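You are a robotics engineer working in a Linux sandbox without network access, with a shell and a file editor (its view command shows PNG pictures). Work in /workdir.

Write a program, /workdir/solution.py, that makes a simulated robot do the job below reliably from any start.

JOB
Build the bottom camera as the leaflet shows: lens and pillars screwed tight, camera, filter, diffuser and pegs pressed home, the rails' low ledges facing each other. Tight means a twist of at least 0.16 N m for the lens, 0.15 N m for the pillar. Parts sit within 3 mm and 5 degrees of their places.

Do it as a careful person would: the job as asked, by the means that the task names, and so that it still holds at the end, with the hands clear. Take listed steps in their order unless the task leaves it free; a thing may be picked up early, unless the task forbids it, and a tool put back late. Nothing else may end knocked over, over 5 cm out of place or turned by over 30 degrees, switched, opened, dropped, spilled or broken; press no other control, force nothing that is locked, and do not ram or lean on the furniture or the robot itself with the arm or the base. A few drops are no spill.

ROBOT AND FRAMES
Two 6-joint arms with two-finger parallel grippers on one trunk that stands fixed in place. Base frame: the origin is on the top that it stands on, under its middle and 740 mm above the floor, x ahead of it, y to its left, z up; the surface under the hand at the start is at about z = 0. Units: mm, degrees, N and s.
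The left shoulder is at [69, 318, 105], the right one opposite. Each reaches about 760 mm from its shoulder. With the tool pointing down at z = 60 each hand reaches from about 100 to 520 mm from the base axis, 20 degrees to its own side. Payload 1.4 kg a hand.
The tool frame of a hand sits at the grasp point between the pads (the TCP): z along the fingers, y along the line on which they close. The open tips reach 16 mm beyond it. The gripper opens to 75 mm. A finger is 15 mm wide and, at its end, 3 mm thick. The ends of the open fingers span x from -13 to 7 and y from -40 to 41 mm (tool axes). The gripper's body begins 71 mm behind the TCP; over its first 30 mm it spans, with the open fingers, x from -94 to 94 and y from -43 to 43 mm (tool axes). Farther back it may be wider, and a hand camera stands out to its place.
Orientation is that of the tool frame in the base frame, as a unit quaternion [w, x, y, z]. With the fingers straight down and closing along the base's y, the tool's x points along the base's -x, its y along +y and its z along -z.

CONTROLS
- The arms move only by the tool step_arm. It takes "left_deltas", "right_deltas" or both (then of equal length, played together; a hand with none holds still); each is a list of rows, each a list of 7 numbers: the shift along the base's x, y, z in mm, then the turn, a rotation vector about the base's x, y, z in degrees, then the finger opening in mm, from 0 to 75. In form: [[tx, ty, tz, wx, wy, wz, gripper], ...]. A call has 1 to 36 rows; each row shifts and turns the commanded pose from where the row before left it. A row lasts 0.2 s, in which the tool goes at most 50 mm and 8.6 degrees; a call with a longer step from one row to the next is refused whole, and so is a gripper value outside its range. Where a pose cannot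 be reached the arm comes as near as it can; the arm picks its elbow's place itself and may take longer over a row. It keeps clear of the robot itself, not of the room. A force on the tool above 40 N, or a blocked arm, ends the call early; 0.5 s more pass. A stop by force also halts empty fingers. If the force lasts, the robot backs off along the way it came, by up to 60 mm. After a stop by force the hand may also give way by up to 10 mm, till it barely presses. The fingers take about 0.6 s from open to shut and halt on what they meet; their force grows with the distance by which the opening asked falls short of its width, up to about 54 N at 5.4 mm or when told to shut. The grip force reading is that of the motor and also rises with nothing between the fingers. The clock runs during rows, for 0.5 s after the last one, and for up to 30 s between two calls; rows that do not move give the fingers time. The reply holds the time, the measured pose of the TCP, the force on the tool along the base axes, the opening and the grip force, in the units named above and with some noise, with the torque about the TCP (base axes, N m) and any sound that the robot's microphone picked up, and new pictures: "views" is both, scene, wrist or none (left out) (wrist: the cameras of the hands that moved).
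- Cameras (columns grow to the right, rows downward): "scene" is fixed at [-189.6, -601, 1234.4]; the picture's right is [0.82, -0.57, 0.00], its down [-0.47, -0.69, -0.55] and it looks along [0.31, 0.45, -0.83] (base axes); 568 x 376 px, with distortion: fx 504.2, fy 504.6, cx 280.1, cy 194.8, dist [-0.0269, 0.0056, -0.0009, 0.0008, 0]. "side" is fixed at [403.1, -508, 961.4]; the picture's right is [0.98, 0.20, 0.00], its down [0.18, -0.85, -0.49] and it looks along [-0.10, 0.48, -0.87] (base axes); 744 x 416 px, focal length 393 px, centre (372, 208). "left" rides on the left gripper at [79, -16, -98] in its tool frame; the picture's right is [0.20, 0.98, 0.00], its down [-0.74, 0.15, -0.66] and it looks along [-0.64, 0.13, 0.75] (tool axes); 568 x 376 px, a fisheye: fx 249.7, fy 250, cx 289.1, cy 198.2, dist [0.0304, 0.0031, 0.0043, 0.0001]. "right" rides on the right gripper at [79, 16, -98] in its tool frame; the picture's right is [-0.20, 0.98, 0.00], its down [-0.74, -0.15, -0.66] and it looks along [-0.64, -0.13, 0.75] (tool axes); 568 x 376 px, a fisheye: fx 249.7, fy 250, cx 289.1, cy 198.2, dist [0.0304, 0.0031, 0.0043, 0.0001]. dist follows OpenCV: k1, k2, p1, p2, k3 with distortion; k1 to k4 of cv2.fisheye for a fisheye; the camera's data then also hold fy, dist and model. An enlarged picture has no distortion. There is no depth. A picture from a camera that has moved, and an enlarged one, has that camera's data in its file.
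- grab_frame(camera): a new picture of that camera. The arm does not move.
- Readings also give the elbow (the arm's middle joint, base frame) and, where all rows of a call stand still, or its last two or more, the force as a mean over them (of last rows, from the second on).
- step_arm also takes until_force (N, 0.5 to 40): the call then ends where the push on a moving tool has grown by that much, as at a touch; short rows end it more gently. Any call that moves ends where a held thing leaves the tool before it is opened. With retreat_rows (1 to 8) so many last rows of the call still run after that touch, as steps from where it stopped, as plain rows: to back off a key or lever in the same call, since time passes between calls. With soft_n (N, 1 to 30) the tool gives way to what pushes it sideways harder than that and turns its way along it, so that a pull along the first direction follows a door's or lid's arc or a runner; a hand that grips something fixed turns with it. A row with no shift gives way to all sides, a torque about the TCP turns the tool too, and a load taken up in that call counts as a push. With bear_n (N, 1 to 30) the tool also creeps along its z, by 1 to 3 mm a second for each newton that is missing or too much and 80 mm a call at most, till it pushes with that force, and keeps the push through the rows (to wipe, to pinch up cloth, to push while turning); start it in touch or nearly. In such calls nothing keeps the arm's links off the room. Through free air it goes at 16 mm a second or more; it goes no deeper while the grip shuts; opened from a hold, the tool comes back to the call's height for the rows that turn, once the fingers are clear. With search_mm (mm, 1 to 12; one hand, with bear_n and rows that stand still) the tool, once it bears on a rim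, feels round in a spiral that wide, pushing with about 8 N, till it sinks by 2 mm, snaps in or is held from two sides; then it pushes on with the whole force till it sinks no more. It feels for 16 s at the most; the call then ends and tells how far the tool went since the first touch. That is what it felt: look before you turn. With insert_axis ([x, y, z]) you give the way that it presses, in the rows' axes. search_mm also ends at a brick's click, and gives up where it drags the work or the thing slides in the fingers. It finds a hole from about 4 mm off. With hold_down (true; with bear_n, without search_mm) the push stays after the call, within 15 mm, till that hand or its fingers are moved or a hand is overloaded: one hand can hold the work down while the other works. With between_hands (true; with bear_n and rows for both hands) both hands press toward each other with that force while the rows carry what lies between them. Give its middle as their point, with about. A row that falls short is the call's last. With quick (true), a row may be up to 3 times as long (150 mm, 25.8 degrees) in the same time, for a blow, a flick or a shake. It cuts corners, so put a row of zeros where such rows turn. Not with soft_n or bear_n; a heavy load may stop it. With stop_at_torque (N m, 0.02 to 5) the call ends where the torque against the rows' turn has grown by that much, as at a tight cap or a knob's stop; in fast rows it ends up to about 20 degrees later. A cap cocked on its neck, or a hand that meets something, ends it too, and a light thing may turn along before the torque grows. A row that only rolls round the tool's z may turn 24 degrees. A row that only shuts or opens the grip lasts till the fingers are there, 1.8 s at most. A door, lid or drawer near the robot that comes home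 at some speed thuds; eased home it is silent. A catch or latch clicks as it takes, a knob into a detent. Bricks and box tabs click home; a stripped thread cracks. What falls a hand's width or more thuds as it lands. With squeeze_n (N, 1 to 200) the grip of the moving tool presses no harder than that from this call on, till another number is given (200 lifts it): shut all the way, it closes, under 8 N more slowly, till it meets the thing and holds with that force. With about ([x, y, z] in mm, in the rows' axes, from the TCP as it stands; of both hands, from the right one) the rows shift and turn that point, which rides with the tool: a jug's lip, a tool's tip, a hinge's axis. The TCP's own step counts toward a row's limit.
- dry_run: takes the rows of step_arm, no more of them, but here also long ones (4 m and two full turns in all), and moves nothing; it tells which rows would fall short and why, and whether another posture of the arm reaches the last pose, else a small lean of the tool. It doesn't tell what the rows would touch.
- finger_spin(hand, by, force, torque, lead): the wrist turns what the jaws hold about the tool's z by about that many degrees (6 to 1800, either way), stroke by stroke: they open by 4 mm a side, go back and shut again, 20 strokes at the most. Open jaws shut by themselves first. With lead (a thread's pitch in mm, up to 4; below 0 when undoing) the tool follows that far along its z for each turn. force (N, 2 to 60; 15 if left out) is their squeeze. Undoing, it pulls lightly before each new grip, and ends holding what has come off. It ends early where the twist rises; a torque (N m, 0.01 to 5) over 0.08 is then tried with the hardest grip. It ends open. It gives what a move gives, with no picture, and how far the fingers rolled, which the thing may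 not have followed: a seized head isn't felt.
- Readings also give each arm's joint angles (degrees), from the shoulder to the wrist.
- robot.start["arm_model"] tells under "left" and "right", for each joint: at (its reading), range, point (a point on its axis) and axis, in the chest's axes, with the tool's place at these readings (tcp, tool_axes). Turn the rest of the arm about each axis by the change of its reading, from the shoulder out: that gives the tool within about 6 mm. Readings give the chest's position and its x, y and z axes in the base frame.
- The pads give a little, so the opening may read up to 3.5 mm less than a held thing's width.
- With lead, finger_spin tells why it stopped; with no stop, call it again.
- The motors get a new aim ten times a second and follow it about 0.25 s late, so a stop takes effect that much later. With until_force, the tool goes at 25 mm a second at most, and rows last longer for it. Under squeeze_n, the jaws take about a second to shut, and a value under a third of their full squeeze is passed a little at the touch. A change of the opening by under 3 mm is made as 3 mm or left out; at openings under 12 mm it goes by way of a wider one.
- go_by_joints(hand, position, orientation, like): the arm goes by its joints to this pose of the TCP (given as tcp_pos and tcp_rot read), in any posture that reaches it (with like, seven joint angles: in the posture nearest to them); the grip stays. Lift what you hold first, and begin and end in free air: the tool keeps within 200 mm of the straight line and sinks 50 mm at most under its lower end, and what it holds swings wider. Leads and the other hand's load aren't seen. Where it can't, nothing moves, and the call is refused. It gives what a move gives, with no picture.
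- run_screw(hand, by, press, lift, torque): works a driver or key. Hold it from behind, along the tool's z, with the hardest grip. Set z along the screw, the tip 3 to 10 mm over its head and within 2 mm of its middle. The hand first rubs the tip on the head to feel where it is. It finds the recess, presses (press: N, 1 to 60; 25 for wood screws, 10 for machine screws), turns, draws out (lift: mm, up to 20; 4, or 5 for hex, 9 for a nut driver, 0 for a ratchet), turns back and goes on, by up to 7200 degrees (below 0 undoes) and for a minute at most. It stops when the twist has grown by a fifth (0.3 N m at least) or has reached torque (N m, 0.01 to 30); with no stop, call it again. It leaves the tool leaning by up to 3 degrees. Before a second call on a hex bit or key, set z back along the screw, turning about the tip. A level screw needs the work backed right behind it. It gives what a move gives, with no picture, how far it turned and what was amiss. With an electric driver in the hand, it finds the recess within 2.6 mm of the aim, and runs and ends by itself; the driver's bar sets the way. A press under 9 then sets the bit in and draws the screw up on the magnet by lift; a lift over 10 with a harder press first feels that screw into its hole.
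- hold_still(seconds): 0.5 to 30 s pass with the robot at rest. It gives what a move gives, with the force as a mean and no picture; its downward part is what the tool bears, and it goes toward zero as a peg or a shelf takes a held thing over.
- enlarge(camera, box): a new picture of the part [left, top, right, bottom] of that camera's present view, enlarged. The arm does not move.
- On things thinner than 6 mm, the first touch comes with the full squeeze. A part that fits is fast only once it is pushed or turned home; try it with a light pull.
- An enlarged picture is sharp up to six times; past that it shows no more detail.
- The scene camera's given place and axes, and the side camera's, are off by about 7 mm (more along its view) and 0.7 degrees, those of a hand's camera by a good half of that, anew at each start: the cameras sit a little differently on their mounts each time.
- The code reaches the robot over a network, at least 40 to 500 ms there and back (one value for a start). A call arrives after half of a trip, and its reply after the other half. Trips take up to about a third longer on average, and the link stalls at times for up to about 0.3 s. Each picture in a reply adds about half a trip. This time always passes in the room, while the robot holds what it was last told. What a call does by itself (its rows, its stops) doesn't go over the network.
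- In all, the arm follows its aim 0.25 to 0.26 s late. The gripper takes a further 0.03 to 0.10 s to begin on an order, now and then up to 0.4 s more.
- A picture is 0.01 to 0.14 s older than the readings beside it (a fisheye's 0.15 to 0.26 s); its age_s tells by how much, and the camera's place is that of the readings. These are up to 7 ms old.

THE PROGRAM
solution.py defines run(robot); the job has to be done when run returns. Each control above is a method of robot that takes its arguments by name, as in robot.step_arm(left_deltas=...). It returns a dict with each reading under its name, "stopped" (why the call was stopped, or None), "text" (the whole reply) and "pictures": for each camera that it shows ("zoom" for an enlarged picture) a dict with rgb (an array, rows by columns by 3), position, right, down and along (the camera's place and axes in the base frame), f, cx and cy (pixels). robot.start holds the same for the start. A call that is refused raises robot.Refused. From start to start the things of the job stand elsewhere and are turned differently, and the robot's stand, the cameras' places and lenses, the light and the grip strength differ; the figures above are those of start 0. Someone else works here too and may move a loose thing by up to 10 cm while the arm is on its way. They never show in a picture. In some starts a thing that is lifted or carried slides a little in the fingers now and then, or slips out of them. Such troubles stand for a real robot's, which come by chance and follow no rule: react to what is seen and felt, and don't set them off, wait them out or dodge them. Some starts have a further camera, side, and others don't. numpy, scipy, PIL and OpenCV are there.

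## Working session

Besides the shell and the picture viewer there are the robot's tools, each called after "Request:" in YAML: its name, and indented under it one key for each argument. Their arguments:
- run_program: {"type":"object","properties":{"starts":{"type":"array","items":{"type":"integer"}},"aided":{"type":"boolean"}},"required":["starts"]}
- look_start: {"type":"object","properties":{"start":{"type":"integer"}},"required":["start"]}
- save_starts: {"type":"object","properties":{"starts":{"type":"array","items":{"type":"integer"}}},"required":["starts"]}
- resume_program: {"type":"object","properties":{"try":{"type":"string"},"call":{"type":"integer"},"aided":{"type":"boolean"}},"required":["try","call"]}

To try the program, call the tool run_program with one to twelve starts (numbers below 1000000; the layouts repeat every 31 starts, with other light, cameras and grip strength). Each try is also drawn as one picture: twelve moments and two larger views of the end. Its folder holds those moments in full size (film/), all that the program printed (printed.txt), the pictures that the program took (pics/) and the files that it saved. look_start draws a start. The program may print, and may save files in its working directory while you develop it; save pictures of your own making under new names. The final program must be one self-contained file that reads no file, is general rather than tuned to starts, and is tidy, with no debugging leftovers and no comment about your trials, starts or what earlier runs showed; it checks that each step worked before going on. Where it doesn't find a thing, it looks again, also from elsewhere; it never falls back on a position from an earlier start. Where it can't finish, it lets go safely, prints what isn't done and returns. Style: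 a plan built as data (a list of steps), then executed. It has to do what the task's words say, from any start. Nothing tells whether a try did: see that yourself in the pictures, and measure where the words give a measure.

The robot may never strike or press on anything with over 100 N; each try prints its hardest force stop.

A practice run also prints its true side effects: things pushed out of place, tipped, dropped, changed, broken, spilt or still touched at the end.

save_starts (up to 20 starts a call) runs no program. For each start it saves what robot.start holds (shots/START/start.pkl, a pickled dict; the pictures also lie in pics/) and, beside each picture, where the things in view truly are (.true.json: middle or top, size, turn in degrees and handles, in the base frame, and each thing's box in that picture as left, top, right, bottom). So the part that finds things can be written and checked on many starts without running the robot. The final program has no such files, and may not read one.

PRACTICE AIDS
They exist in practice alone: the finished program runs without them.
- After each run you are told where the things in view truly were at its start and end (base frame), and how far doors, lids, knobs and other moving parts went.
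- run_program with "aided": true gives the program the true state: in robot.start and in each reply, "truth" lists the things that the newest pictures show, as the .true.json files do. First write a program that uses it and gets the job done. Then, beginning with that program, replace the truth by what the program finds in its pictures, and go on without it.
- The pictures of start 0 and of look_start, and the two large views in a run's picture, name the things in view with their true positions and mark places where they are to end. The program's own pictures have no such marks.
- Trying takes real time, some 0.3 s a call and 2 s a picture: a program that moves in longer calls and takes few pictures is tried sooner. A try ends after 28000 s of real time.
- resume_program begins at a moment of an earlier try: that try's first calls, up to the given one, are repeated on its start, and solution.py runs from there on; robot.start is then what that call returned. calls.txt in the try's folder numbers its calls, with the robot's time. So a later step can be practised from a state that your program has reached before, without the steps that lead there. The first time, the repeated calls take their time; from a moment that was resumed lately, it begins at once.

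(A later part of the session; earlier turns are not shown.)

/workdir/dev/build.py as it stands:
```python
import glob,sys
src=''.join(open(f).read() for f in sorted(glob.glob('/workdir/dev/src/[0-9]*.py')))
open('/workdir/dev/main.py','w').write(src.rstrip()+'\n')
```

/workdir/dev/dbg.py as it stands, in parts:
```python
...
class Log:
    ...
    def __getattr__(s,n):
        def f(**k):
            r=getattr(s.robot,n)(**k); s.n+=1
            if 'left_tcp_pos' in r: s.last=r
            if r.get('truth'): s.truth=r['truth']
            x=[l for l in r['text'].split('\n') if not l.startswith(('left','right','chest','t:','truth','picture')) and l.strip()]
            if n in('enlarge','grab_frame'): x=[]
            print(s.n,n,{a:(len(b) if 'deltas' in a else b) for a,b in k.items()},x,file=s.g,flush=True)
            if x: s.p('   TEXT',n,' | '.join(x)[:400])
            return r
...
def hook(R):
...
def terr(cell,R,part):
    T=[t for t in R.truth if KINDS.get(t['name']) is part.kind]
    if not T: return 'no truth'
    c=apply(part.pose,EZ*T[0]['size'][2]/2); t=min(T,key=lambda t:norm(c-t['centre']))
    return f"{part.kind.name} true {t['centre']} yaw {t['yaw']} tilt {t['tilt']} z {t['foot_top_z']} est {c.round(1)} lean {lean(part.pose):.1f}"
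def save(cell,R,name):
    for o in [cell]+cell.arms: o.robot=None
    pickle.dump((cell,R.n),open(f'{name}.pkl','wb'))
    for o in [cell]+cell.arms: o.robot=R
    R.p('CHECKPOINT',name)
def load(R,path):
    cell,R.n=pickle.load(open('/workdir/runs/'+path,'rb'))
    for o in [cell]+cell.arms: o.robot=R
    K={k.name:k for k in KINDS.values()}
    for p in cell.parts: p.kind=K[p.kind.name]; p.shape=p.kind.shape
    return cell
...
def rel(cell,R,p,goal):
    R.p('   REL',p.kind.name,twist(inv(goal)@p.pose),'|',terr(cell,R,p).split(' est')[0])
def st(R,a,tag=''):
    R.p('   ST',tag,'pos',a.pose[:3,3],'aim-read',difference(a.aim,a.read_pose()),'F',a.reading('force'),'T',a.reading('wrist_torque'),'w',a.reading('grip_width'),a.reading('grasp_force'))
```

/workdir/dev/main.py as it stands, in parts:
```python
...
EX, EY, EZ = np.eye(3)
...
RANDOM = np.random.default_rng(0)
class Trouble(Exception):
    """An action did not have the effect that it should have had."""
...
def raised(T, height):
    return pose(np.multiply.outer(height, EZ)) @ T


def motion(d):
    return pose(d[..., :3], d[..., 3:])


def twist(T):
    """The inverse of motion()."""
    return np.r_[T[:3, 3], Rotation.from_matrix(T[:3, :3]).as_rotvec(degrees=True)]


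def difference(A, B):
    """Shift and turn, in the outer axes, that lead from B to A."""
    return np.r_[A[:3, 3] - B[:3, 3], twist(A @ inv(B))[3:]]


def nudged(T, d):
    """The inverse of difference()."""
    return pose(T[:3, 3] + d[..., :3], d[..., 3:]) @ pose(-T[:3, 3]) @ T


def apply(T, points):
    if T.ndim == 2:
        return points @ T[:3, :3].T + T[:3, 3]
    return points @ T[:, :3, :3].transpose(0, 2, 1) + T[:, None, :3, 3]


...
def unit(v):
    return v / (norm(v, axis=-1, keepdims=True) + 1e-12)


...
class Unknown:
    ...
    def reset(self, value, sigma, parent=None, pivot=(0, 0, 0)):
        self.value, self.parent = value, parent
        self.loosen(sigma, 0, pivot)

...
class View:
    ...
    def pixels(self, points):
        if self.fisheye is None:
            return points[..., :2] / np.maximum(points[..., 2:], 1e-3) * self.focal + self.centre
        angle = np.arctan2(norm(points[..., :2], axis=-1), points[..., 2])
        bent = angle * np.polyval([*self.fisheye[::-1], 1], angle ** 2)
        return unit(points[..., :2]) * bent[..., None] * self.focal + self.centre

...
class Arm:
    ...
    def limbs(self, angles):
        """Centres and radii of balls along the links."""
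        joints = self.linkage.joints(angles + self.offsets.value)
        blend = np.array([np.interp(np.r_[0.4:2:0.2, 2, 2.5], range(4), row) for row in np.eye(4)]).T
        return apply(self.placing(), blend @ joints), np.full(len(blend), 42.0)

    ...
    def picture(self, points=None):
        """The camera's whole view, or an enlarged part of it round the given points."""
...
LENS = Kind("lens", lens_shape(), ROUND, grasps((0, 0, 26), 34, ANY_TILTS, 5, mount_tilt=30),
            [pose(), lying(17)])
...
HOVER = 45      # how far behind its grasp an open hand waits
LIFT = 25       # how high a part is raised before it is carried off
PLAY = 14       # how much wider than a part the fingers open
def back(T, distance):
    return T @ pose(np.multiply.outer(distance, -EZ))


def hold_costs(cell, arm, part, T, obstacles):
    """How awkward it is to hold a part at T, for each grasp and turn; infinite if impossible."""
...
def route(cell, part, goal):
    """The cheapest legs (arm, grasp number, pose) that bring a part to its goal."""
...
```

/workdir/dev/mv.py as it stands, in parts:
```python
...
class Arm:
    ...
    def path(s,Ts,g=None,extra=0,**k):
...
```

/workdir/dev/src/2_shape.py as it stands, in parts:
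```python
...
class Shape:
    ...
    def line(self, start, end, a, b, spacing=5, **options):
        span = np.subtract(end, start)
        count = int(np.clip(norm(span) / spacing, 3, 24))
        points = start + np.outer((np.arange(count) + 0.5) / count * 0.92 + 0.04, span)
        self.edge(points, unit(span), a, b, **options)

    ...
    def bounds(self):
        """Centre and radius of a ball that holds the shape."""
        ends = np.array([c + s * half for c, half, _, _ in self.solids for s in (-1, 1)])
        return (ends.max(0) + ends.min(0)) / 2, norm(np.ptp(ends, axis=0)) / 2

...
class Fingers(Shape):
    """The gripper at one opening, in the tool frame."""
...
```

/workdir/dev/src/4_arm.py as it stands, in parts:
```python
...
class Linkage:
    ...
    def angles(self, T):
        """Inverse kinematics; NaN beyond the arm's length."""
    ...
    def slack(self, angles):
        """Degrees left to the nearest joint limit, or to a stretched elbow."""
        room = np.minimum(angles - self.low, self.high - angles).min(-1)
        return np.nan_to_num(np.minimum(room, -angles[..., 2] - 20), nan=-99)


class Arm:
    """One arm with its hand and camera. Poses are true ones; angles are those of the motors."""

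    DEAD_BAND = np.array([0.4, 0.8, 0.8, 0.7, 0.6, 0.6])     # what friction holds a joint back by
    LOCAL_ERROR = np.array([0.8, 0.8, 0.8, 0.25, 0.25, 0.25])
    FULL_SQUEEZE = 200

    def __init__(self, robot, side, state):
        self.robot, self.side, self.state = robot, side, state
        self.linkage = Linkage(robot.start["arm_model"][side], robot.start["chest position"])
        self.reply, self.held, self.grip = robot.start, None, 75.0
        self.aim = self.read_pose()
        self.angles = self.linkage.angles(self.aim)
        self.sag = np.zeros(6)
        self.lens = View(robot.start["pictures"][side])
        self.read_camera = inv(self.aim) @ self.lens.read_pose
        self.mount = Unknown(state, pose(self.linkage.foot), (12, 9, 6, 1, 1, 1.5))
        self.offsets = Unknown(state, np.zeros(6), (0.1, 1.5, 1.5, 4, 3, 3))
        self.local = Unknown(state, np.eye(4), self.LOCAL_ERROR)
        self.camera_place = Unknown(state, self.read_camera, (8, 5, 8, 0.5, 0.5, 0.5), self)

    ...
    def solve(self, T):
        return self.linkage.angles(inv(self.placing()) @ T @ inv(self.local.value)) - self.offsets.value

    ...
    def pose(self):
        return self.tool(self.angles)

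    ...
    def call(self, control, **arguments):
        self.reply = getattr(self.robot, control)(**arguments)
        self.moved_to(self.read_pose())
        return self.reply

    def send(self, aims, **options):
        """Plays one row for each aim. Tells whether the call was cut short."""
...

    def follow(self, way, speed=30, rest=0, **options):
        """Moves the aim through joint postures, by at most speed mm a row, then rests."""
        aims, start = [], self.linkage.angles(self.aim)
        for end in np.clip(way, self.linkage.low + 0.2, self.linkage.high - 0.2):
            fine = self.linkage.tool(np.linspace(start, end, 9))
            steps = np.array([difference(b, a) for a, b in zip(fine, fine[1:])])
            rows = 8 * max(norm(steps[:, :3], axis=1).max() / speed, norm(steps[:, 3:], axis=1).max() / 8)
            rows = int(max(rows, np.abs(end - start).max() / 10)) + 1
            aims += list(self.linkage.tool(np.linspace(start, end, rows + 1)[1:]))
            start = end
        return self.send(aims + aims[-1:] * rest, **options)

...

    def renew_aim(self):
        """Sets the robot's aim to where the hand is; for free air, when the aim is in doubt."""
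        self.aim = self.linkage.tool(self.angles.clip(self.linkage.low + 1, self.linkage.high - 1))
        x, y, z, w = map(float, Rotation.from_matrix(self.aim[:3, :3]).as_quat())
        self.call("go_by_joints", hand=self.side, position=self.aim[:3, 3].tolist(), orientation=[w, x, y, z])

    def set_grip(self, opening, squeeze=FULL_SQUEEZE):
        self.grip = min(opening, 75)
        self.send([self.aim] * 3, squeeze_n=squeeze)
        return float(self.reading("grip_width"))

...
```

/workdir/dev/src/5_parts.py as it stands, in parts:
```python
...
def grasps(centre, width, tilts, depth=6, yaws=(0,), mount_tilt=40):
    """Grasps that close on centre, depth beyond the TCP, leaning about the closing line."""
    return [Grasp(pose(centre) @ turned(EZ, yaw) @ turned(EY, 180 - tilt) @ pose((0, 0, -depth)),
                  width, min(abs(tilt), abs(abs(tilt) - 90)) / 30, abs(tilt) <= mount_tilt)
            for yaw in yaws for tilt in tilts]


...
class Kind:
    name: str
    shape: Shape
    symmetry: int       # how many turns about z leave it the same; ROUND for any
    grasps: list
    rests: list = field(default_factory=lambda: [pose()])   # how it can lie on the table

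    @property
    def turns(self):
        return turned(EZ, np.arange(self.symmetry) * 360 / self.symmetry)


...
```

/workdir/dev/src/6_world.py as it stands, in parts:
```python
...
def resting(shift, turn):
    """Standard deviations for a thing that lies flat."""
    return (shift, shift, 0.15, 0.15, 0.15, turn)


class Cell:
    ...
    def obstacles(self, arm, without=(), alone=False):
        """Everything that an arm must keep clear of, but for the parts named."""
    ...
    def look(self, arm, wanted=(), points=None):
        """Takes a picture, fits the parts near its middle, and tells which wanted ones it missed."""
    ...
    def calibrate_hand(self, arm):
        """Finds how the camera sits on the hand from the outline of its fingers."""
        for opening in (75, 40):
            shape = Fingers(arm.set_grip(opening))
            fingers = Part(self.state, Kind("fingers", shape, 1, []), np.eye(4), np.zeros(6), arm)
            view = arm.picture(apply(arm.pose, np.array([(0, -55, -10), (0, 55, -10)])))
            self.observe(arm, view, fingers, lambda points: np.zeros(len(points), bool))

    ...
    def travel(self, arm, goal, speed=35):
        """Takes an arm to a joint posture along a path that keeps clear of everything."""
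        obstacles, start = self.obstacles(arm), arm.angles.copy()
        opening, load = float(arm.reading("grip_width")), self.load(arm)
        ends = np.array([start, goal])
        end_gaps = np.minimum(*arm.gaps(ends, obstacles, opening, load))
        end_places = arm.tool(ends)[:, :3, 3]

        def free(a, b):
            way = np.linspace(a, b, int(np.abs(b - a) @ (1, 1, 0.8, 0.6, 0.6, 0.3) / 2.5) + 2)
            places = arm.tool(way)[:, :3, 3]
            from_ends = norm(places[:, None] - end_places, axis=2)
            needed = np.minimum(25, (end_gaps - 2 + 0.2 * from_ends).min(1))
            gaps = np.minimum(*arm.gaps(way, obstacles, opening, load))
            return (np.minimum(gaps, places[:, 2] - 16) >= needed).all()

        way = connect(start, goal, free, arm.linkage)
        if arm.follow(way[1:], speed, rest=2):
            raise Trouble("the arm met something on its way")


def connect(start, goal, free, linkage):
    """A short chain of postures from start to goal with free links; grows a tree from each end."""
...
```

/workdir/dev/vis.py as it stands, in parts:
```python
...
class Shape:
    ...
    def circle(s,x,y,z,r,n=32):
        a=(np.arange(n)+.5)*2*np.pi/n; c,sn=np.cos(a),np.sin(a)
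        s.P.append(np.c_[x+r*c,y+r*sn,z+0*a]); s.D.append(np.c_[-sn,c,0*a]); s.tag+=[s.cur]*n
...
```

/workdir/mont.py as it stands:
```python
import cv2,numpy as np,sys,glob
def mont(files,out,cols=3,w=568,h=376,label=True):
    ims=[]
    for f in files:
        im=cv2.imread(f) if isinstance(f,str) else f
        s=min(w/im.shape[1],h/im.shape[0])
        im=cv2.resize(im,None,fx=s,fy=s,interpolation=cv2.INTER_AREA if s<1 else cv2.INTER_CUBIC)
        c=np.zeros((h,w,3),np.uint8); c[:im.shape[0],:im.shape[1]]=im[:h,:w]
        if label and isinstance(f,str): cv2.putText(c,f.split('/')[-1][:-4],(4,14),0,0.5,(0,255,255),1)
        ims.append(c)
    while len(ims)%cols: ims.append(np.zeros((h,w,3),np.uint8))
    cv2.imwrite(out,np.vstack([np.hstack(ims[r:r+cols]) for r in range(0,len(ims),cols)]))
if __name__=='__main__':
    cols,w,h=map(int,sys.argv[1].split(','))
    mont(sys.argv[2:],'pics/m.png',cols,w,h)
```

```bash
cd /workdir; python - <<'E'
p='dev/src/4_arm.py'; s=open(p).read()
a=s.index("    def follow(self"); b=s.index("    def renew_aim")
s=s[:a]+'''    def give(self, angles, force):
        """How far the joints give under a downward force on what the hand holds."""
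        point = apply(self.held.value, self.held.shape.bounds()[0]) if self.held else 14 * EZ
        heights = apply(self.tool(angles + 0.01 * np.eye(7, 6)), point[None])[:, 0, 2]
        return -force * (heights[:6] - heights[6]) / 0.01 * np.degrees(1) ** 2 / 1000 / self.STIFFNESS

    def follow(self, way, speed=30, rest=2, push=0, **options):
        """Takes the joints through postures, by at most speed mm a row, pushing down with a force.

        The aim leads each joint by what friction, the load and the push take of it."""
        aims, start = [], self.linkage.angles(self.aim)
        push -= self.held.kind.weight if self.held else 0
        for before, posture in zip([self.angles, *way], way):
            step = posture - before
            self.lead = np.where(np.abs(step) > 0.12, np.sign(step) * self.DEAD_BAND, self.lead)
            end = posture + self.lead + self.sag + self.give(posture, push)
            end = end.clip(self.linkage.low + 0.2, self.linkage.high - 0.2)
            fine = self.linkage.tool(np.linspace(start, end, 9))
            steps = np.array([difference(b, a) for a, b in zip(fine, fine[1:])])
            rows = 8 * max(norm(steps[:, :3], axis=1).max() / speed, norm(steps[:, 3:], axis=1).max() / 8)
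            rows = int(max(rows, np.abs(end - start).max() / 10)) + 1
            aims += list(self.linkage.tool(np.linspace(start, end, rows + 1)[1:]))
            start = end
        if self.send(aims + aims[-1:] * rest, **options):
            raise Trouble("the arm was stopped: " + self.reply["stopped"])

    def glide(self, T, speed=12, **options):
        """Moves the tool along a straight line."""
        d = difference(T, self.pose)
        count = int(max(norm(d[:3]) / 12, norm(d[3:]) / 6)) + 1
        way = self.solve(nudged(self.pose, np.outer(np.arange(1, count + 1) / count, d)))
        if self.linkage.slack(way).min() < -2:
            raise Trouble("a straight move is out of reach")
        self.follow(way, speed, **options)

    def come_down(self, target, point, rise, learning):
        """Comes down on a pose, and learns by how much the joints miss it.

        Friction makes small moves jump, so all joints first back off, rocking round a point."""
        goal, pivot = self.solve(target), pose(point)
        rocks = np.c_[np.tile(rise * EZ, (8, 1)), list(itertools.product((-3, 3), repeat=3))]
        backs = self.solve(nudged(target @ pivot, rocks) @ inv(pivot))
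        play = np.nan_to_num(np.abs(backs - goal) / self.DEAD_BAND).min(1)
        out = backs[np.argmax(play + self.linkage.slack(backs).clip(None, 2))]
        if min(self.linkage.slack(goal), self.linkage.slack(out)) < -1:
            raise Trouble("the place is out of reach")
        self.follow([out, out, (out + goal) / 2, goal], 15)
        self.sag = np.clip(self.sag + (goal - self.angles) * learning, -1.5, 1.5)

'''+s[b:]
s=s.replace("        self.sag = np.zeros(6)\n","        self.lead, self.sag = np.zeros((2, 6))\n")
s=s.replace("    LOCAL_ERROR =","    STIFFNESS = np.array([80, 80, 80, 10, 10, 10])           # N m a radian\n    LOCAL_ERROR =")
s=s.replace('''        self.reply = getattr(self.robot, control)(**arguments)
''','''        self.reply = getattr(self.robot, control)(**arguments)
        self.heard += [line for line in self.reply["text"].splitlines() if line.startswith("heard")]
''').replace("self.reply, self.held, self.grip = robot.start, None, 75.0","self.reply, self.held, self.grip, self.heard = robot.start, None, 75.0, []")
open(p,'w').write(s)
p='dev/src/6_world.py'; s=open(p).read()
s=s.replace('''        way = connect(start, goal, free, arm.linkage)
        if arm.follow(way[1:], speed, rest=2):
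            raise Trouble("the arm met something on its way")
''','''        arm.sag[:] = 0
        arm.follow(connect(start, goal, free, arm.linkage)[1:], speed)
''')
open(p,'w').write(s)
p='dev/src/5_parts.py'; s=open(p).read()
s=s.replace("    grasps: list\n","    weight: float\n    grasps: list\n")
for k,w in dict(camera_shape='4, 1.5',lens_shape='ROUND, 1',filter_shape='ROUND, 0.2',pillar_shape='ROUND, 1',plate_shape='2, 2',light_shape='ROUND, 1.5',diffuser_shape='ROUND, 0.5',peg_shape='ROUND, 0.6',rail_shape='1, 0.5',base_shape='2, 9').items():
    s=s.replace(k+'(), '+w.split(',')[0]+',',k+'(), '+w+',')
open(p,'w').write(s)
p='dev/src/6_world.py'; s=open(p).read()
s=s.replace('Kind("fingers", shape, 1, [])','Kind("fingers", shape, 1, 0, [])')
open(p,'w').write(s)
E
cat > dev/src/8_hand.py <<'E'
# ---------------------------------------------------------------- handling

PARKED = {"left": np.array([60, 110, -100, 30, 0, 0.0]), "right": np.array([-60, 110, -100, 30, 0, 0.0])}


def make_room(cell, arm):
    """Parks the other arm."""
    for other in cell.arms:
        if other is not arm and np.abs(other.angles - PARKED[other.side]).max() > 5:
            cell.travel(other, PARKED[other.side])


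def easiest_turn(cell, arm, part, number, T):
    """Of the turns that leave a part at T looking the same, the best one for a given grasp."""
    costs = hold_costs(cell, arm, part, T, cell.obstacles(arm, [part]))[number]
    if not np.isfinite(costs.min()):
        raise Trouble(f"the {part.kind.name} can't be held there")
    rolls = arm.solve(T @ part.kind.turns @ part.kind.grasps[number].tool)[:, 5]
    return part.kind.turns[np.argmin(costs + np.nan_to_num(np.abs(rolls - arm.angles[5])) / 200)]


def see(cell, arm, *parts):
    for part in cell.look(arm, parts):
        raise Trouble(f"the {part.kind.name} is not where it was")


def home_in(cell, arm, target, point, watched, tolerance, rise=8, tries=8):
    """Comes down and looks until a point of the tool is at the pose that target() gives."""
    for attempt in range(tries):
        arm.come_down(target(), point, rise, 0.5 if attempt else 0.8)
        see(cell, arm, *watched)
        miss = difference(arm.pose @ pose(point), target() @ pose(point))
        cell.robot.p('      miss', miss, 'sag', arm.sag)
        if norm(miss * (1, 1, 0.5, 0.3, 0.3, 0.2)) < tolerance * (1 + 0.06 * attempt):
            return


def grip(cell, arm, part, number, squeeze):
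    """Brings the open hand to a part and shuts it on it."""
    grasp = part.kind.grasps[number]
    make_room(cell, arm)
    part.value = part.value @ easiest_turn(cell, arm, part, number, part.pose)
    arm.set_grip(grasp.width + PLAY)
    cell.travel(arm, arm.solve(back(part.pose @ grasp.tool, HOVER)))
    see(cell, arm, part)
    arm.glide(back(part.pose @ grasp.tool, 20))
    see(cell, arm, part)
    home_in(cell, arm, lambda: raised(part.pose @ grasp.tool, 0.5), 8 * EZ, [part], 1.5, rise=6, tries=4)
    width = arm.set_grip(0, squeeze)
    if not -5 < width - grasp.width < 3:
        raise Trouble(f"the {part.kind.name} is not between the fingers")


def pick(cell, arm, part, number, squeeze=200):
    grip(cell, arm, part, number, squeeze)
    tool = part.kind.grasps[number].tool
    value = motion(twist(inv(arm.pose) @ part.pose @ tool) * (1, 0, 1, 0, 1, 0)) @ inv(tool)
    part.reset(value, (1, 0.5, 1, 1, 2, 1), arm, pivot=8 * EZ - value[:3, 3])
    arm.held = part
    arm.glide(raised(arm.pose, LIFT))
    see(cell, arm, part)


def let_go(cell, arm, T, sigma, parent=None):
    """Opens the hand on a part that now rests at T, and draws back."""
    part, arm.held = arm.held, None
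    part.reset(T, sigma, parent)
    arm.set_grip(part.kind.grasps[0].width + PLAY)
    arm.sag[:] = 0
    arm.glide(back(arm.pose, HOVER))
    see(cell, arm, part)


def set_down(cell, arm, number, T):
    """Rests the held part on the table."""
    part = arm.held
    T = T @ easiest_turn(cell, arm, part, number, T)

    def target(height):
        return raised(T, height) @ inv(part.value)

    cell.travel(arm, arm.solve(target(LIFT)))
    see(cell, arm, part)
    home_in(cell, arm, lambda: target(6), part.value[:3, 3], [part], 2, tries=3)
    arm.glide(target(-1), 4, push=part.kind.weight + 2)
    T[:2, 3] = part.pose[:2, 3]
    let_go(cell, arm, T, resting(1.5, 2))


E
python dev/build.py
cat > solution.py <<'E'
import sys; sys.path.insert(0,'/workdir/dev')
from dbg import *
def run(robot):
    R=Log(robot); hook(R); cell=load(R,'014_start0/c3.pkl')
    for a in cell.arms: a.lead=np.zeros(6); a.heard=[]
    base,cam,lens=part(cell,'base'),part(cell,'camera'),part(cell,'lens')
    cam.reset(pose((0,0,14)),[.3]*6,base)
    goal=lambda: cam.pose@pose((0,0,41))
    t=time.process_time(); legs=route(cell,lens,goal()); R.p([(a.side,n,twist(T)) for a,n,T in legs],route.cost,time.process_time()-t)
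    for a,n,T in legs[:-1]:
        pick(cell,a,lens,n); st(R,a,'picked'); R.p(terr(cell,R,lens), twist(lens.value@lens.kind.grasps[n].tool))
        set_down(cell,a,n,T); R.p(terr(cell,R,lens))
    a,n,_=legs[-1]
    pick(cell,a,lens,n); R.p(terr(cell,R,lens), twist(lens.value@lens.kind.grasps[n].tool))
    turn=easiest_turn(cell,a,lens,n,goal()); G=lambda h: raised(goal()@turn,h)@inv(lens.value)
    cell.travel(a,a.solve(G(25))); see(cell,a,lens,cam); rel(cell,R,lens,goal()@turn)
    home_in(cell,a,lambda:G(8),lens.value[:3,3],[lens,cam],.7); rel(cell,R,lens,goal()@turn)
    save(cell,R,'c4')
    a.glide(G(2),3,push=2); cell.look(a,[lens,cam]); rel(cell,R,lens,goal()@turn)
    a.glide(G(2),3,push=5); cell.look(a,[lens,cam]); rel(cell,R,lens,goal()@turn)
    save(cell,R,'c5')
E
cat > dev/L.sh <<'E'
#!/bin/bash
# usage: L.sh [run dir glob] ; prints the log without successful observations
d=$(ls -d /workdir/runs/${1:-*} | tail -1)
grep -vE "obs [a-z ]* OK" $d/log.txt | cut -c1-${2:-200}; cat $d/printed.txt | tail -12
E
chmod +x dev/L.sh
```

```text
(no output)
```

Request:
resume_program:
  try: "014_start0"
  call: 116
  aided: true

```text
start 0: the program crashed; ended at 242 s after 27 calls; force stops 1, the hardest at 40 N; side effects: none; picture: runs/015_start0/film.png
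truly, at the start (base frame, mm): camera base middle [321.0, 129.0, 13.0], turned -90.0 degrees; carrier plate middle [341.0, -121.0, 22.0], turned -67.0 degrees; ring light middle [210.0, -368.0, 14.0], turned 118.0 degrees; board rail middle [193.0, 178.0, 8.0], turned -90.0 degrees; board rail middle [459.0, 91.0, 8.0], turned -78.0 degrees; camera middle [274.0, 295.0, 23.0], turned 29.0 degrees; lens middle [226.0, 567.0, 17.0], turned 123.0 degrees; lens filter middle [264.0, 483.0, 6.0], turned 12.0 degrees; pillar middle [265.0, 375.0, 13.0], turned 160.0 degrees; pillar middle [360.0, 367.0, 13.0], turned 99.0 degrees; pillar middle [73.0, 484.0, 13.0], turned -133.0 degrees; pillar middle [442.0, 599.0, 13.0], turned 156.0 degrees; diffuser ring middle [559.0, -111.0, 8.0], turned -87.0 degrees; brass peg middle [447.0, 499.0, 40.0], turned -82.0 degrees; brass peg middle [454.0, 450.0, 40.0], turned -82.0 degrees; brass peg middle [461.0, 400.0, 40.0], turned -82.0 degrees
truly, at the end (base frame, mm): camera base middle [321.0, 129.0, 13.0], turned -90.0 degrees; carrier plate middle [341.0, -121.0, 22.0], turned -67.0 degrees; ring light middle [210.0, -368.0, 14.0], turned 118.0 degrees; board rail middle [193.0, 178.0, 8.0], turned -90.0 degrees; board rail middle [459.0, 91.0, 8.0], turned -78.0 degrees; camera middle [321.0, 129.0, 37.0], turned 1.0 degrees; lens middle [203.0, -11.0, 17.0], turned -147.0 degrees; lens filter middle [264.0, 483.0, 6.0], turned 12.0 degrees; pillar middle [265.0, 375.0, 13.0], turned 160.0 degrees; pillar middle [360.0, 367.0, 13.0], turned 99.0 degrees; pillar middle [73.0, 484.0, 13.0], turned -133.0 degrees; pillar middle [442.0, 599.0, 13.0], turned 156.0 degrees; diffuser ring middle [559.0, -111.0, 8.0], turned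 -87.0 degrees; brass peg middle [447.0, 499.0, 40.0], turned -82.0 degrees; brass peg middle [454.0, 450.0, 40.0], turned -82.0 degrees; brass peg middle [461.0, 400.0, 40.0], turned -82.0 degrees
Traceback (most recent call last):
  File "solution.py", line 11, in run
    pick(cell,a,lens,n); st(R,a,'picked'); R.p(terr(cell,R,lens), twist(lens.value@lens.kind.grasps[n].tool))
    ~~~~^^^^^^^^^^^^^^^
  File "/workdir/dev/main.py", line 1174, in pick
    grip(cell, arm, part, number, squeeze)
    ~~~~^^^^^^^^^^^^^^^^^^^^^^^^^^^^^^^^^^
  File "/workdir/dev/main.py", line 1165, in grip
    arm.glide(back(part.pose @ grasp.tool, 20))
    ~~~~~~~~~^^^^^^^^^^^^^^^^^^^^^^^^^^^^^^^^^^
  File "/workdir/dev/main.py", line 780, in glide
    self.follow(way, speed, **options)
    ~~~~~~~~~~~^^^^^^^^^^^^^^^^^^^^^^^
  File "/workdir/dev/main.py", line 771, in follow
    raise Trouble("the arm was stopped: " + self.reply["stopped"])
main.Trouble: the arm was stopped: stopped in row 5 (left hand): the force on the tool passed its limit at 40 N (the readings are from after the stop); the commanded pose is now the measured one
```

```bash
cd /workdir; dev/L.sh
```

```text
[116 183] [('left', 16, array([215.94, -29.51,  17.  , -92.89,  50.28,  92.89])), ('left', 8, array([219.08, 299.28,   0.  ,   0.  ,   0.  ,  -7.48])), ('left', 1, array([320.45, 128.74,  55.07,   0.0
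[123 205]       miss [ 0.62  1.49 -2.41  0.11 -0.04 -0.06] sag [ 0.18  0.25  0.14 -0.45 -0.03  0.06]
[125 208]       miss [ 0.63  0.68  1.2  -0.19  0.02 -0.01] sag [ 0.14  0.23 -0.02 -0.24  0.09  0.02]
[128 212]    ST picked pos [223.25 568.1   46.63] aim-read [ 2.84  4.32 12.11  1.99 -0.75  0.25] F [ 0.2  0.5 -2.7] T [-0.05 -0.03 -0.01] w 32.9 54.3
[128 212] lens true [225.0, 566.0, 40.0] yaw -162.0 tilt 90 z [23.0, 57.0] est [224.5 566.1  40.6] lean 90.9 [-0.29  0.02  1.09  0.   -0.85  0.08]
[133 225]       miss [ 0.08  1.82 -3.99  0.55  0.22 -0.08] sag [ 0.03  0.37  0.22 -0.19 -0.09 -0.02]
[135 227]       miss [ 1.19  0.26  0.53 -0.22  0.06  0.01] sag [ 0.02  0.31  0.26 -0.27 -0.04  0.  ]
[139 234] lens true [203.0, -11.0, 17.0] yaw -147.0 tilt 90 z [-2.0, 36.0] est [203.7 -10.5  17. ] lean 90.0
[143 242]    TEXT step_arm stops so far: 1, the hardest at 40 N | stopped in row 5 (left hand): the force on the tool passed its limit at 40 N (the readings are from after the stop); the commanded pos
  File "/workdir/dev/main.py", line 1174, in pick
    grip(cell, arm, part, number, squeeze)
    ~~~~^^^^^^^^^^^^^^^^^^^^^^^^^^^^^^^^^^
  File "/workdir/dev/main.py", line 1165, in grip
    arm.glide(back(part.pose @ grasp.tool, 20))
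    ~~~~~~~~~^^^^^^^^^^^^^^^^^^^^^^^^^^^^^^^^^^
  File "/workdir/dev/main.py", line 780, in glide
    self.follow(way, speed, **options)
    ~~~~~~~~~~~^^^^^^^^^^^^^^^^^^^^^^^
  File "/workdir/dev/main.py", line 771, in follow
    raise Trouble("the arm was stopped: " + self.reply["stopped"])
main.Trouble: the arm was stopped: stopped in row 5 (left hand): the force on the tool passed its limit at 40 N (the readings are from after the stop); the commanded pose is now the measured one
```

```bash
cd /workdir; tail -8 runs/015_start0/log.txt | cut -c1-200; python mont.py 3,600,420 runs/015_start0/film/11* runs/015_start0/ov/0142.jpg runs/015_start0/ov/0139.jpg; python - <<'E'
import sys; sys.path.insert(0,'dev')
from dbg import *
cell,_=pickle.load(open('runs/014_start0/c3.pkl','rb'))
a=cell.arms[0]
T=pose((215.94, -29.51,  17.),( -92.89,  50.28,  92.89))
tools=T@LENS.turns@LENS.grasps[8].tool
for t in tools:
    q=a.solve(np.array([back(t,h) for h in (0,20,45)]))
    if a.linkage.slack(q).min()>0: print(q,t[:3,2])
E
```

```text
[133 225]       miss [ 0.08  1.82 -3.99  0.55  0.22 -0.08] sag [ 0.03  0.37  0.22 -0.19 -0.09 -0.02]
[135 227]      obs lens OK  q0.55 n135 s0 [ 0.   -0.02 -0.04  0.02  0.   -0.08] 0.04s
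[135 227]       miss [ 1.19  0.26  0.53 -0.22  0.06  0.01] sag [ 0.02  0.31  0.26 -0.27 -0.04  0.  ]
[139 234]      obs lens OK  q0.61 n158 s1 [-1.04  0.87  0.76 -0.11 -0.01  0.16] 0.19s
[139 234] lens true [203.0, -11.0, 17.0] yaw -147.0 tilt 90 z [-2.0, 36.0] est [203.7 -10.5  17. ] lean 90.0
[142 239]      obs lens OK  q0.62 n148 s2 [ 1.24 -1.22 -0.25  0.12  0.08  0.59] 0.23s
[142 239]      obs plate OK  q0.69 n113 s2 [-0.52  0.22  0.03 -0.05 -0.45 -0.73] 0.46s
[143 242]    TEXT step_arm stops so far: 1, the hardest at 40 N | stopped in row 5 (left hand): the force on the tool passed its limit at 40 N (the readings are from after the stop); the commanded pos
[[ -92.72   59.41 -130.95  124.65   72.99   45.36]
 [ -96.44   62.27 -130.75  114.17   75.99   37.62]
 [-101.22   65.44 -128.09   93.43   79.27   22.32]] [ 0.94 -0.3  -0.17]
[[ -90.4    71.19 -130.1   100.62   63.38   23.85]
 [ -93.98   74.   -129.88   92.35   65.85   18.  ]
 [ -98.65   76.8  -128.34   79.45   68.65    8.67]] [ 0.88 -0.34 -0.32]
[[ -86.46   80.12 -130.76   90.57   51.53   12.38]
 [ -89.74   83.7  -131.07   84.26   53.77    8.5 ]
 [ -94.12   87.67 -130.6    75.09   56.53    2.68]] [ 0.8  -0.39 -0.45]
[[ -80.82   87.53 -132.19   85.99   38.07    4.71]
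 [ -83.55   92.12 -132.94   80.64   40.      2.27]
 [ -87.29   97.55 -133.15   73.1    42.56   -1.32]] [ 0.69 -0.47 -0.56]
[[ -73.6    92.99 -133.84   84.3    23.18   -1.45]
 [ -75.41   98.53 -134.89   79.3    24.52   -2.77]
 [ -77.98  105.35 -135.52   72.32   26.4    -4.69]] [ 0.56 -0.55 -0.62]
[[ -65.23   95.8  -135.45   84.93    7.24   -7.16]
 [ -65.76  101.97 -136.7    79.97    7.65   -7.51]
 [ -66.54  109.74 -137.59   73.02    8.25   -8.01]] [ 0.42 -0.64 -0.64]
[[ -56.49   95.38 -136.93   88.02   -9.03  -13.12]
 [ -55.6   101.68 -138.31   83.01   -9.72  -12.56]
 [ -54.31  109.66 -139.35   75.91  -10.72  -11.72]] [ 0.28 -0.73 -0.62]
[[ -48.37   91.51 -138.24   94.15  -24.7   -20.09]
 [ -46.21   97.38 -139.7    89.07  -26.39  -18.59]
 [ -43.12  104.78 -140.81   81.71  -28.78  -16.37]] [ 0.15 -0.82 -0.56]
[[ -41.66   84.24 -139.42  104.4   -38.93  -29.17]
 [ -38.58   89.3  -140.91   99.2   -41.38  -26.7 ]
 [ -34.28   95.62 -141.98   91.33  -44.71  -22.92]] [ 0.04 -0.89 -0.45]
[[ -36.79   73.42 -140.46  121.15  -50.98  -42.32]
 [ -33.14   77.5  -142.03  115.98  -54.04  -39.01]
 [ -28.18   82.72 -143.08  107.27  -58.04  -33.61]] [-0.05 -0.95 -0.32]
[[ -33.88   57.76 -140.59  148.47  -59.75  -62.75]
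 [ -29.95   60.38 -142.51  145.03  -63.41  -59.66]
 [ -24.69   64.38 -144.14  137.43  -68.18  -53.98]] [-0.1  -0.98 -0.17]
```

View /workdir/pics/m.png

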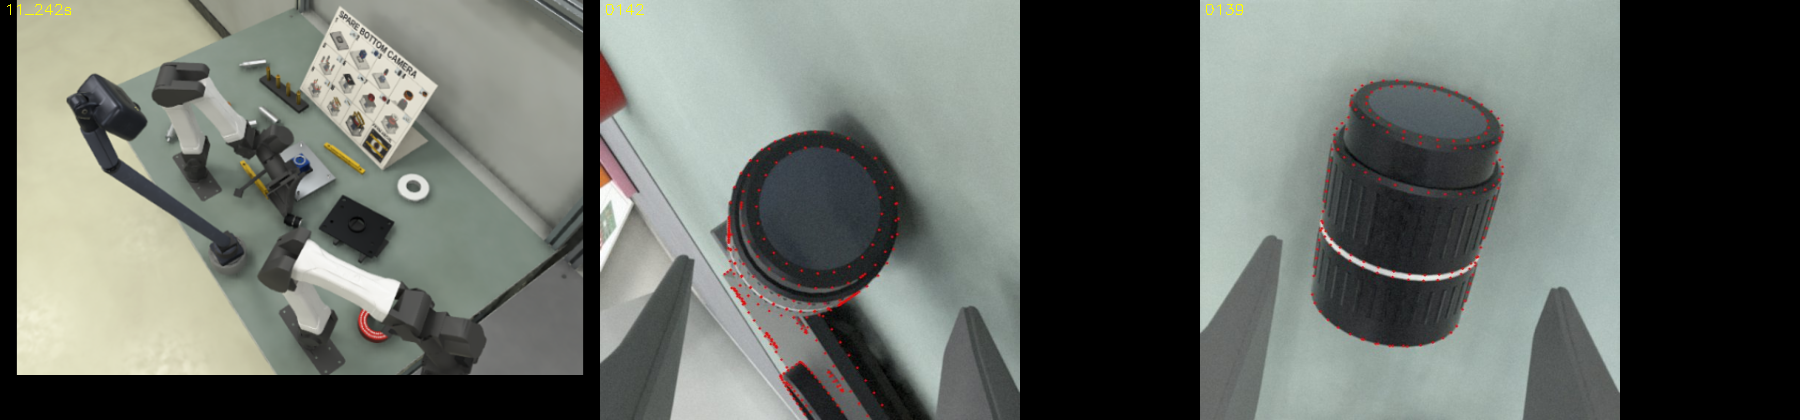

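```bash
cd /workdir; python -c "
import cv2
im=cv2.imread('runs/015_start0/film.png'); cv2.imwrite('pics/m.png',im[600:])"; tail -3 runs/015_start0/texts.txt | cut -c1-600; ls runs/015_start0/pics | tail -4; cat $(ls runs/015_start0/pics/*.json | grep -v true | tail -1)
```

```text
141 step_arm {'left_deltas': 15} []
142 enlarge {'camera': 'left', 'box': [224.9368410686177, 84.68038830562705, 344.9368410686177, 204.68038830562705]} []
143 step_arm {'left_deltas': 6} ['stops so far: 1, the hardest at 40 N', 'stopped in row 5 (left hand): the force on the tool passed its limit at 40 N (the readings are from after the stop); the commanded pose is now the measured one']
173_zoom.json
173_zoom.png
176_zoom.json
176_zoom.png
{"position": [130.7, 139.3, 52.1], "right": [0.3287, 0.4823, -0.8121], "down": [0.7016, 0.451, 0.5518], "along": [0.6323, -0.751, -0.1901], "f": 1086.6, "cx": 304.6, "cy": 538.4, "age_s": 0.197}
```

View /workdir/pics/m.png

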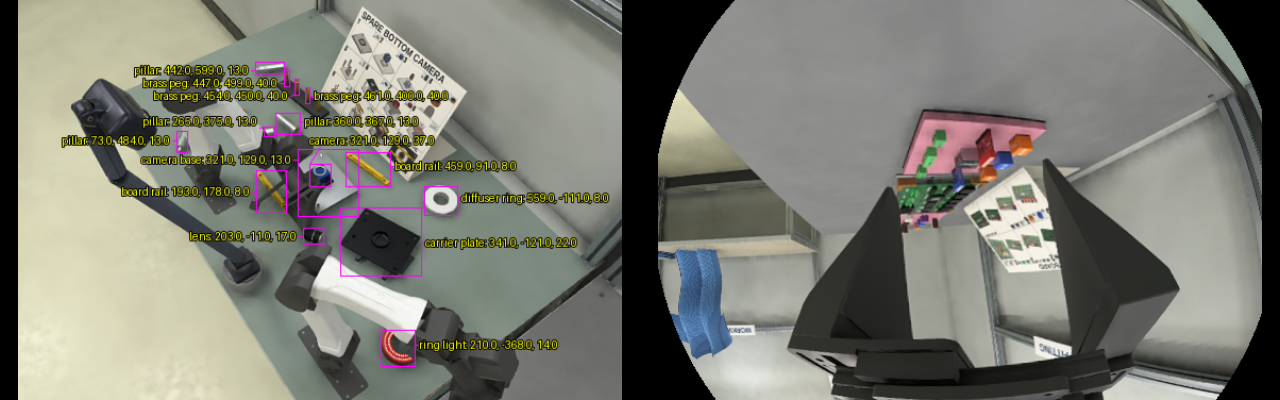

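```bash
cd /workdir; python - <<'E'
p='dev/dbg.py'; s=open(p).read()
s=s.replace("""x,file=s.g,flush=True)""","""x,*[(h[0],r[h+'_joint angles'],r[h+'_force'],r[h+'_wrist_torque'],r[h+'_grip_width']) for h in ('left','right') if h+'_force' in r and (h+'_deltas' in k or k.get('hand')==h)],file=s.g,flush=True)""")
s=s.replace("print(s.n,n,{a:(len(b) if 'deltas' in a else b) for a,b in k.items()}","print(s.n,n,{a:((len(b),np.sum(b,0)[:6].round(1).tolist()) if 'deltas' in a else b) for a,b in k.items() if a!='box'}")
open(p,'w').write(s)
E
```

```text
(no output)
```

Request:
resume_program:
  try: "014_start0"
  call: 116
  aided: true

```text
start 0: the program crashed; ended at 236 s after 24 calls; force stops 1, the hardest at 40 N; side effects: none; picture: runs/016_start0/film.png
truly, at the start (base frame, mm): camera base middle [321.0, 129.0, 13.0], turned -90.0 degrees; carrier plate middle [341.0, -121.0, 22.0], turned -67.0 degrees; ring light middle [210.0, -368.0, 14.0], turned 118.0 degrees; board rail middle [193.0, 178.0, 8.0], turned -90.0 degrees; board rail middle [459.0, 91.0, 8.0], turned -78.0 degrees; camera middle [274.0, 295.0, 23.0], turned 29.0 degrees; lens middle [226.0, 567.0, 17.0], turned 123.0 degrees; lens filter middle [264.0, 483.0, 6.0], turned 12.0 degrees; pillar middle [265.0, 375.0, 13.0], turned 160.0 degrees; pillar middle [360.0, 367.0, 13.0], turned 99.0 degrees; pillar middle [73.0, 484.0, 13.0], turned -133.0 degrees; pillar middle [442.0, 599.0, 13.0], turned 156.0 degrees; diffuser ring middle [559.0, -111.0, 8.0], turned -87.0 degrees; brass peg middle [447.0, 499.0, 40.0], turned -82.0 degrees; brass peg middle [454.0, 450.0, 40.0], turned -82.0 degrees; brass peg middle [461.0, 400.0, 40.0], turned -82.0 degrees
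truly, at the end (base frame, mm): camera base middle [321.0, 129.0, 13.0], turned -90.0 degrees; carrier plate middle [341.0, -121.0, 22.0], turned -67.0 degrees; ring light middle [210.0, -368.0, 14.0], turned 118.0 degrees; board rail middle [193.0, 178.0, 8.0], turned -90.0 degrees; board rail middle [459.0, 91.0, 8.0], turned -78.0 degrees; camera middle [321.0, 129.0, 37.0], turned 1.0 degrees; lens middle [202.0, -11.0, 17.0], turned -146.0 degrees; lens filter middle [264.0, 483.0, 6.0], turned 12.0 degrees; pillar middle [265.0, 375.0, 13.0], turned 160.0 degrees; pillar middle [360.0, 367.0, 13.0], turned 99.0 degrees; pillar middle [73.0, 484.0, 13.0], turned -133.0 degrees; pillar middle [442.0, 599.0, 13.0], turned 156.0 degrees; diffuser ring middle [559.0, -111.0, 8.0], turned -87.0 degrees; brass peg middle [447.0, 499.0, 40.0], turned -82.0 degrees; brass peg middle [454.0, 450.0, 40.0], turned -82.0 degrees; brass peg middle [461.0, 400.0, 40.0], turned -82.0 degrees
Traceback (most recent call last):
  File "solution.py", line 11, in run
    pick(cell,a,lens,n); st(R,a,'picked'); R.p(terr(cell,R,lens), twist(lens.value@lens.kind.grasps[n].tool))
    ~~~~^^^^^^^^^^^^^^^
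  File "/workdir/dev/main.py", line 1174, in pick
    grip(cell, arm, part, number, squeeze)
    ~~~~^^^^^^^^^^^^^^^^^^^^^^^^^^^^^^^^^^
  File "/workdir/dev/main.py", line 1163, in grip
    cell.travel(arm, arm.solve(back(part.pose @ grasp.tool, HOVER)))
    ~~~~~~~~~~~^^^^^^^^^^^^^^^^^^^^^^^^^^^^^^^^^^^^^^^^^^^^^^^^^^^^^
  File "/workdir/dev/main.py", line 1022, in travel
    arm.follow(connect(start, goal, free, arm.linkage)[1:], speed)
    ~~~~~~~~~~^^^^^^^^^^^^^^^^^^^^^^^^^^^^^^^^^^^^^^^^^^^^^^^^^^^^
  File "/workdir/dev/main.py", line 771, in follow
    raise Trouble("the arm was stopped: " + self.reply["stopped"])
main.Trouble: the arm was stopped: stopped in row 15 (left hand): the force on the tool passed its limit at 40 N (the readings are from after the stop); the commanded pose is now the measured one
```

```bash
cd /workdir; tail -8 runs/016_start0/texts.txt | cut -c1-420;  dev/L.sh | head -20
```

```text
133 step_arm {'left_deltas': (6, [-0.0, -0.0, 3.2, -0.2, -0.1, 0.0])} [] ('l', [62.1, 29.4, 0.0, 90.3, 65.3, 90.6, 7.3], [3.5, -3.3, -0.4], [-0.03, 0.03, 0.06], 32.9)
134 enlarge {'camera': 'left'} []
135 step_arm {'left_deltas': (8, [-0.8, 2.2, -21.3, 2.0, 0.9, -0.1])} [] ('l', [62.3, 29.7, 0.0, 91.0, 63.9, 91.0, 7.3], [0.5, -1.3, 5.4], [-0.12, -0.05, 0.04], 32.9)
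136 step_arm {'left_deltas': (3, [0.0, 0.0, 0.0, -0.0, -0.0, 0.0]), 'squeeze_n': 200} [] ('l', [62.3, 30.2, 0.0, 91.0, 63.9, 91.0, 7.2], [0.9, 0.6, 1.1], [0.03, 0.08, 0.07], 47.9)
137 step_arm {'left_deltas': (8, [2.6, -4.8, 59.5, -1.9, -1.2, -0.2])} [] ('l', [62.2, 28.3, 0.0, 84.5, 72.7, 90.9, 7.1], [-0.2, -0.2, -1.7], [-0.04, 0.0, 0.06], 47.9)
138 enlarge {'camera': 'left'} []
139 step_arm {'left_deltas': (3, [0.0, 0.0, 0.0, 0.0, -0.0, -0.0]), 'squeeze_n': 200} [] ('l', [62.2, 28.2, 0.0, 84.5, 72.8, 90.9, 7.1], [0.3, -0.1, -2.8], [-0.03, 0.03, 0.04], 47.9)
140 step_arm {'left_deltas': (15, [-7.4, 39.1, -49.8, -64.7, 6.1, 21.9])} ['stops so far: 1, the hardest at 40 N', 'stopped in row 15 (left hand): the force on the tool passed its limit at 40 N (the readings are from after the stop); the commanded pose is now the measured one'] ('l', [34.8, -6.1, 0.0, 156.2, -12.0, 47.8, 23.3], [-1.4, -0.1, -0.5], [-0.02, -0.03, 0.0], 47.9)
[116 183] [('left', 16, array([215.94, -29.51,  17.  , -92.89,  50.28,  92.89])), ('left', 8, array([219.08, 299.28,   0.  ,   0.  ,   0.  ,  -7.48])), ('left', 1, array([320.45, 128.74,  55.07,   0.0
[123 205]       miss [ 0.85  2.05 -2.27  0.13 -0.04 -0.08] sag [ 0.16  0.31 -0.01 -0.39 -0.02  0.04]
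[125 208]       miss [-0.52  0.24  0.52 -0.02 -0.13  0.1 ] sag [ 0.09  0.2   0.06 -0.38  0.05 -0.01]
[128 212]    ST picked pos [222.7  567.87  45.92] aim-read [ 2.88  4.37 12.75  2.   -0.77  0.28] F [-0.3 -0.8 -3.4] T [ 0.   -0.02 -0.01] w 32.9 54.0
[128 212] lens true [224.0, 565.0, 40.0] yaw 46.0 tilt 90 z [23.0, 57.0] est [224.1 565.6  40.1] lean 90.8 [-0.59  0.06  0.88  0.01 -0.84  0.35]
[132 222]       miss [ 0.8   0.79 -4.23  0.29  0.17  0.02] sag [ 0.02  0.43  0.16 -0.32 -0.04 -0.04]
[134 225]       miss [ 0.27  0.9  -0.05 -0.26  0.02  0.09] sag [-0.    0.24  0.42 -0.59  0.04 -0.02]
[138 231] lens true [202.0, -11.0, 17.0] yaw -146.0 tilt 90 z [-2.0, 36.0] est [202.8 -10.2  17. ] lean 90.0
[140 236]    TEXT step_arm stops so far: 1, the hardest at 40 N | stopped in row 15 (left hand): the force on the tool passed its limit at 40 N (the readings are from after the stop); the commanded po
  File "/workdir/dev/main.py", line 1174, in pick
    grip(cell, arm, part, number, squeeze)
    ~~~~^^^^^^^^^^^^^^^^^^^^^^^^^^^^^^^^^^
  File "/workdir/dev/main.py", line 1163, in grip
    cell.travel(arm, arm.solve(back(part.pose @ grasp.tool, HOVER)))
    ~~~~~~~~~~~^^^^^^^^^^^^^^^^^^^^^^^^^^^^^^^^^^^^^^^^^^^^^^^^^^^^^
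  File "/workdir/dev/main.py", line 1022, in travel
    arm.follow(connect(start, goal, free, arm.linkage)[1:], speed)
    ~~~~~~~~~~^^^^^^^^^^^^^^^^^^^^^^^^^^^^^^^^^^^^^^^^^^^^^^^^^^^^
  File "/workdir/dev/main.py", line 771, in follow
    raise Trouble("the arm was stopped: " + self.reply["stopped"])
```

```bash
cd /workdir; cat > solution.py <<'E'
import sys; sys.path.insert(0,'/workdir/dev')
from dbg import *
def run(robot):
    R=Log(robot); cell=load(R,'014_start0/c3.pkl')
    for a in cell.arms: a.lead=np.zeros(6); a.heard=[]
    base,cam,lens=part(cell,'base'),part(cell,'camera'),part(cell,'lens')
    cam.reset(pose((0,0,14)),[.3]*6,base)
    L,Rr=cell.arms; out=[]
    for a,b,s in((L,Rr,1),(Rr,L,-1)):
        cell.travel(b,np.array([s*40,130,-125,62,0,0.])); cell.travel(a,np.array([-s*55,95,-100,5,0,0.]))
        X=apply(a.pose,np.array([0,0,-90.])); best=None
        for k in range(4000):
            q=np.array([s*50,130,-125,72,0,0.])+RANDOM.normal(size=6)*(8,3,5,15,5,1); C=b.tool(q)@b.camera_place.value; d=apply(inv(C),X); c=np.arccos(unit(d)@unit(np.array([0,-.45,1])))
            if best is None or c<best[0]: best=c,q
        R.p(best); cell.travel(b,best[1])
        for roll in (-100,-50,0,50,100) if a is L else (-60,60):
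            a.follow([np.array([-s*55,95,-100,5,0,roll])]); X=apply(a.pose,np.array([0,0,-90.]))
            v=b.picture(X+150*np.r_[np.eye(3),-np.eye(3)]); out.append((v,inv(b.camera_place.pose),a.pose,a.limbs(a.angles),a.camera_place.value,a.side))
        if a is L: cell.travel(a,PARKED['left'])
    pickle.dump(out,open('hands.pkl','wb'))
E
cat > dev/t2.py <<'E'
import sys; sys.path.insert(0,'/workdir/dev')
from dbg import *; from mont import mont; import glob
out=pickle.load(open(sorted(glob.glob('runs/*/hands.pkl'))[-1],'rb')); ims=[]
for v,C,T,(lp,lr),cam,side in out:
    im=np.ascontiguousarray((255*(v.rgb[:,:,::-1]/255)**.6).astype(np.uint8))
    B=np.vstack([Fingers.BODY,(*apply(cam,-6*EZ),27)]); P=np.r_[apply(T,B[:,:3]),lp]; r=np.r_[B[:,3],lr]; X=apply(C,P)
    for x,q in zip(X,r):
        if x[2]>50: cv2.circle(im,tuple(v.pixels(x).astype(int)),int(q*v.focal[0]/x[2]),(0,0,255),1,cv2.LINE_AA)
    o=v.pixels(apply(C@T@cam,np.r_[[np.zeros(3)],50*np.eye(3)])).astype(int)
    for k in range(3): cv2.line(im,o[0],o[k+1],[(0,255,255),(0,255,0),(255,0,0)][k],1)
    ims.append(im)
mont(ims[:6],'pics/m.png',3,600,600)
E
```

```text
(no output)
```

Request:
resume_program:
  try: "014_start0"
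  call: 116
  aided: true

```text
start 0: the program ran to its end; ended at 241 s after 21 calls; force stops 0; side effects: none; picture: runs/017_start0/film.png
truly, at the start (base frame, mm): camera base middle [321.0, 129.0, 13.0], turned -90.0 degrees; carrier plate middle [341.0, -121.0, 22.0], turned -67.0 degrees; ring light middle [210.0, -368.0, 14.0], turned 118.0 degrees; board rail middle [193.0, 178.0, 8.0], turned -90.0 degrees; board rail middle [459.0, 91.0, 8.0], turned -78.0 degrees; camera middle [274.0, 295.0, 23.0], turned 29.0 degrees; lens middle [226.0, 567.0, 17.0], turned 123.0 degrees; lens filter middle [264.0, 483.0, 6.0], turned 12.0 degrees; pillar middle [265.0, 375.0, 13.0], turned 160.0 degrees; pillar middle [360.0, 367.0, 13.0], turned 99.0 degrees; pillar middle [73.0, 484.0, 13.0], turned -133.0 degrees; pillar middle [442.0, 599.0, 13.0], turned 156.0 degrees; diffuser ring middle [559.0, -111.0, 8.0], turned -87.0 degrees; brass peg middle [447.0, 499.0, 40.0], turned -82.0 degrees; brass peg middle [454.0, 450.0, 40.0], turned -82.0 degrees; brass peg middle [461.0, 400.0, 40.0], turned -82.0 degrees
truly, at the end (base frame, mm): camera base middle [321.0, 129.0, 13.0], turned -90.0 degrees; carrier plate middle [341.0, -121.0, 22.0], turned -67.0 degrees; ring light middle [210.0, -368.0, 14.0], turned 118.0 degrees; board rail middle [193.0, 178.0, 8.0], turned -90.0 degrees; board rail middle [459.0, 91.0, 8.0], turned -78.0 degrees; camera middle [321.0, 129.0, 37.0], turned 1.0 degrees; lens middle [226.0, 567.0, 17.0], turned 123.0 degrees; lens filter middle [264.0, 483.0, 6.0], turned 12.0 degrees; pillar middle [265.0, 375.0, 13.0], turned 160.0 degrees; pillar middle [360.0, 367.0, 13.0], turned 99.0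 degrees; pillar middle [73.0, 484.0, 13.0], turned -133.0 degrees; pillar middle [442.0, 599.0, 13.0], turned 156.0 degrees; diffuser ring middle [559.0, -111.0, 8.0], turned -87.0 degrees; brass peg middle [447.0, 499.0, 40.0], turned -82.0 degrees; brass peg middle [454.0, 450.0, 40.0], turned -82.0 degrees; brass peg middle [461.0, 400.0, 40.0], turned -82.0 degrees
```

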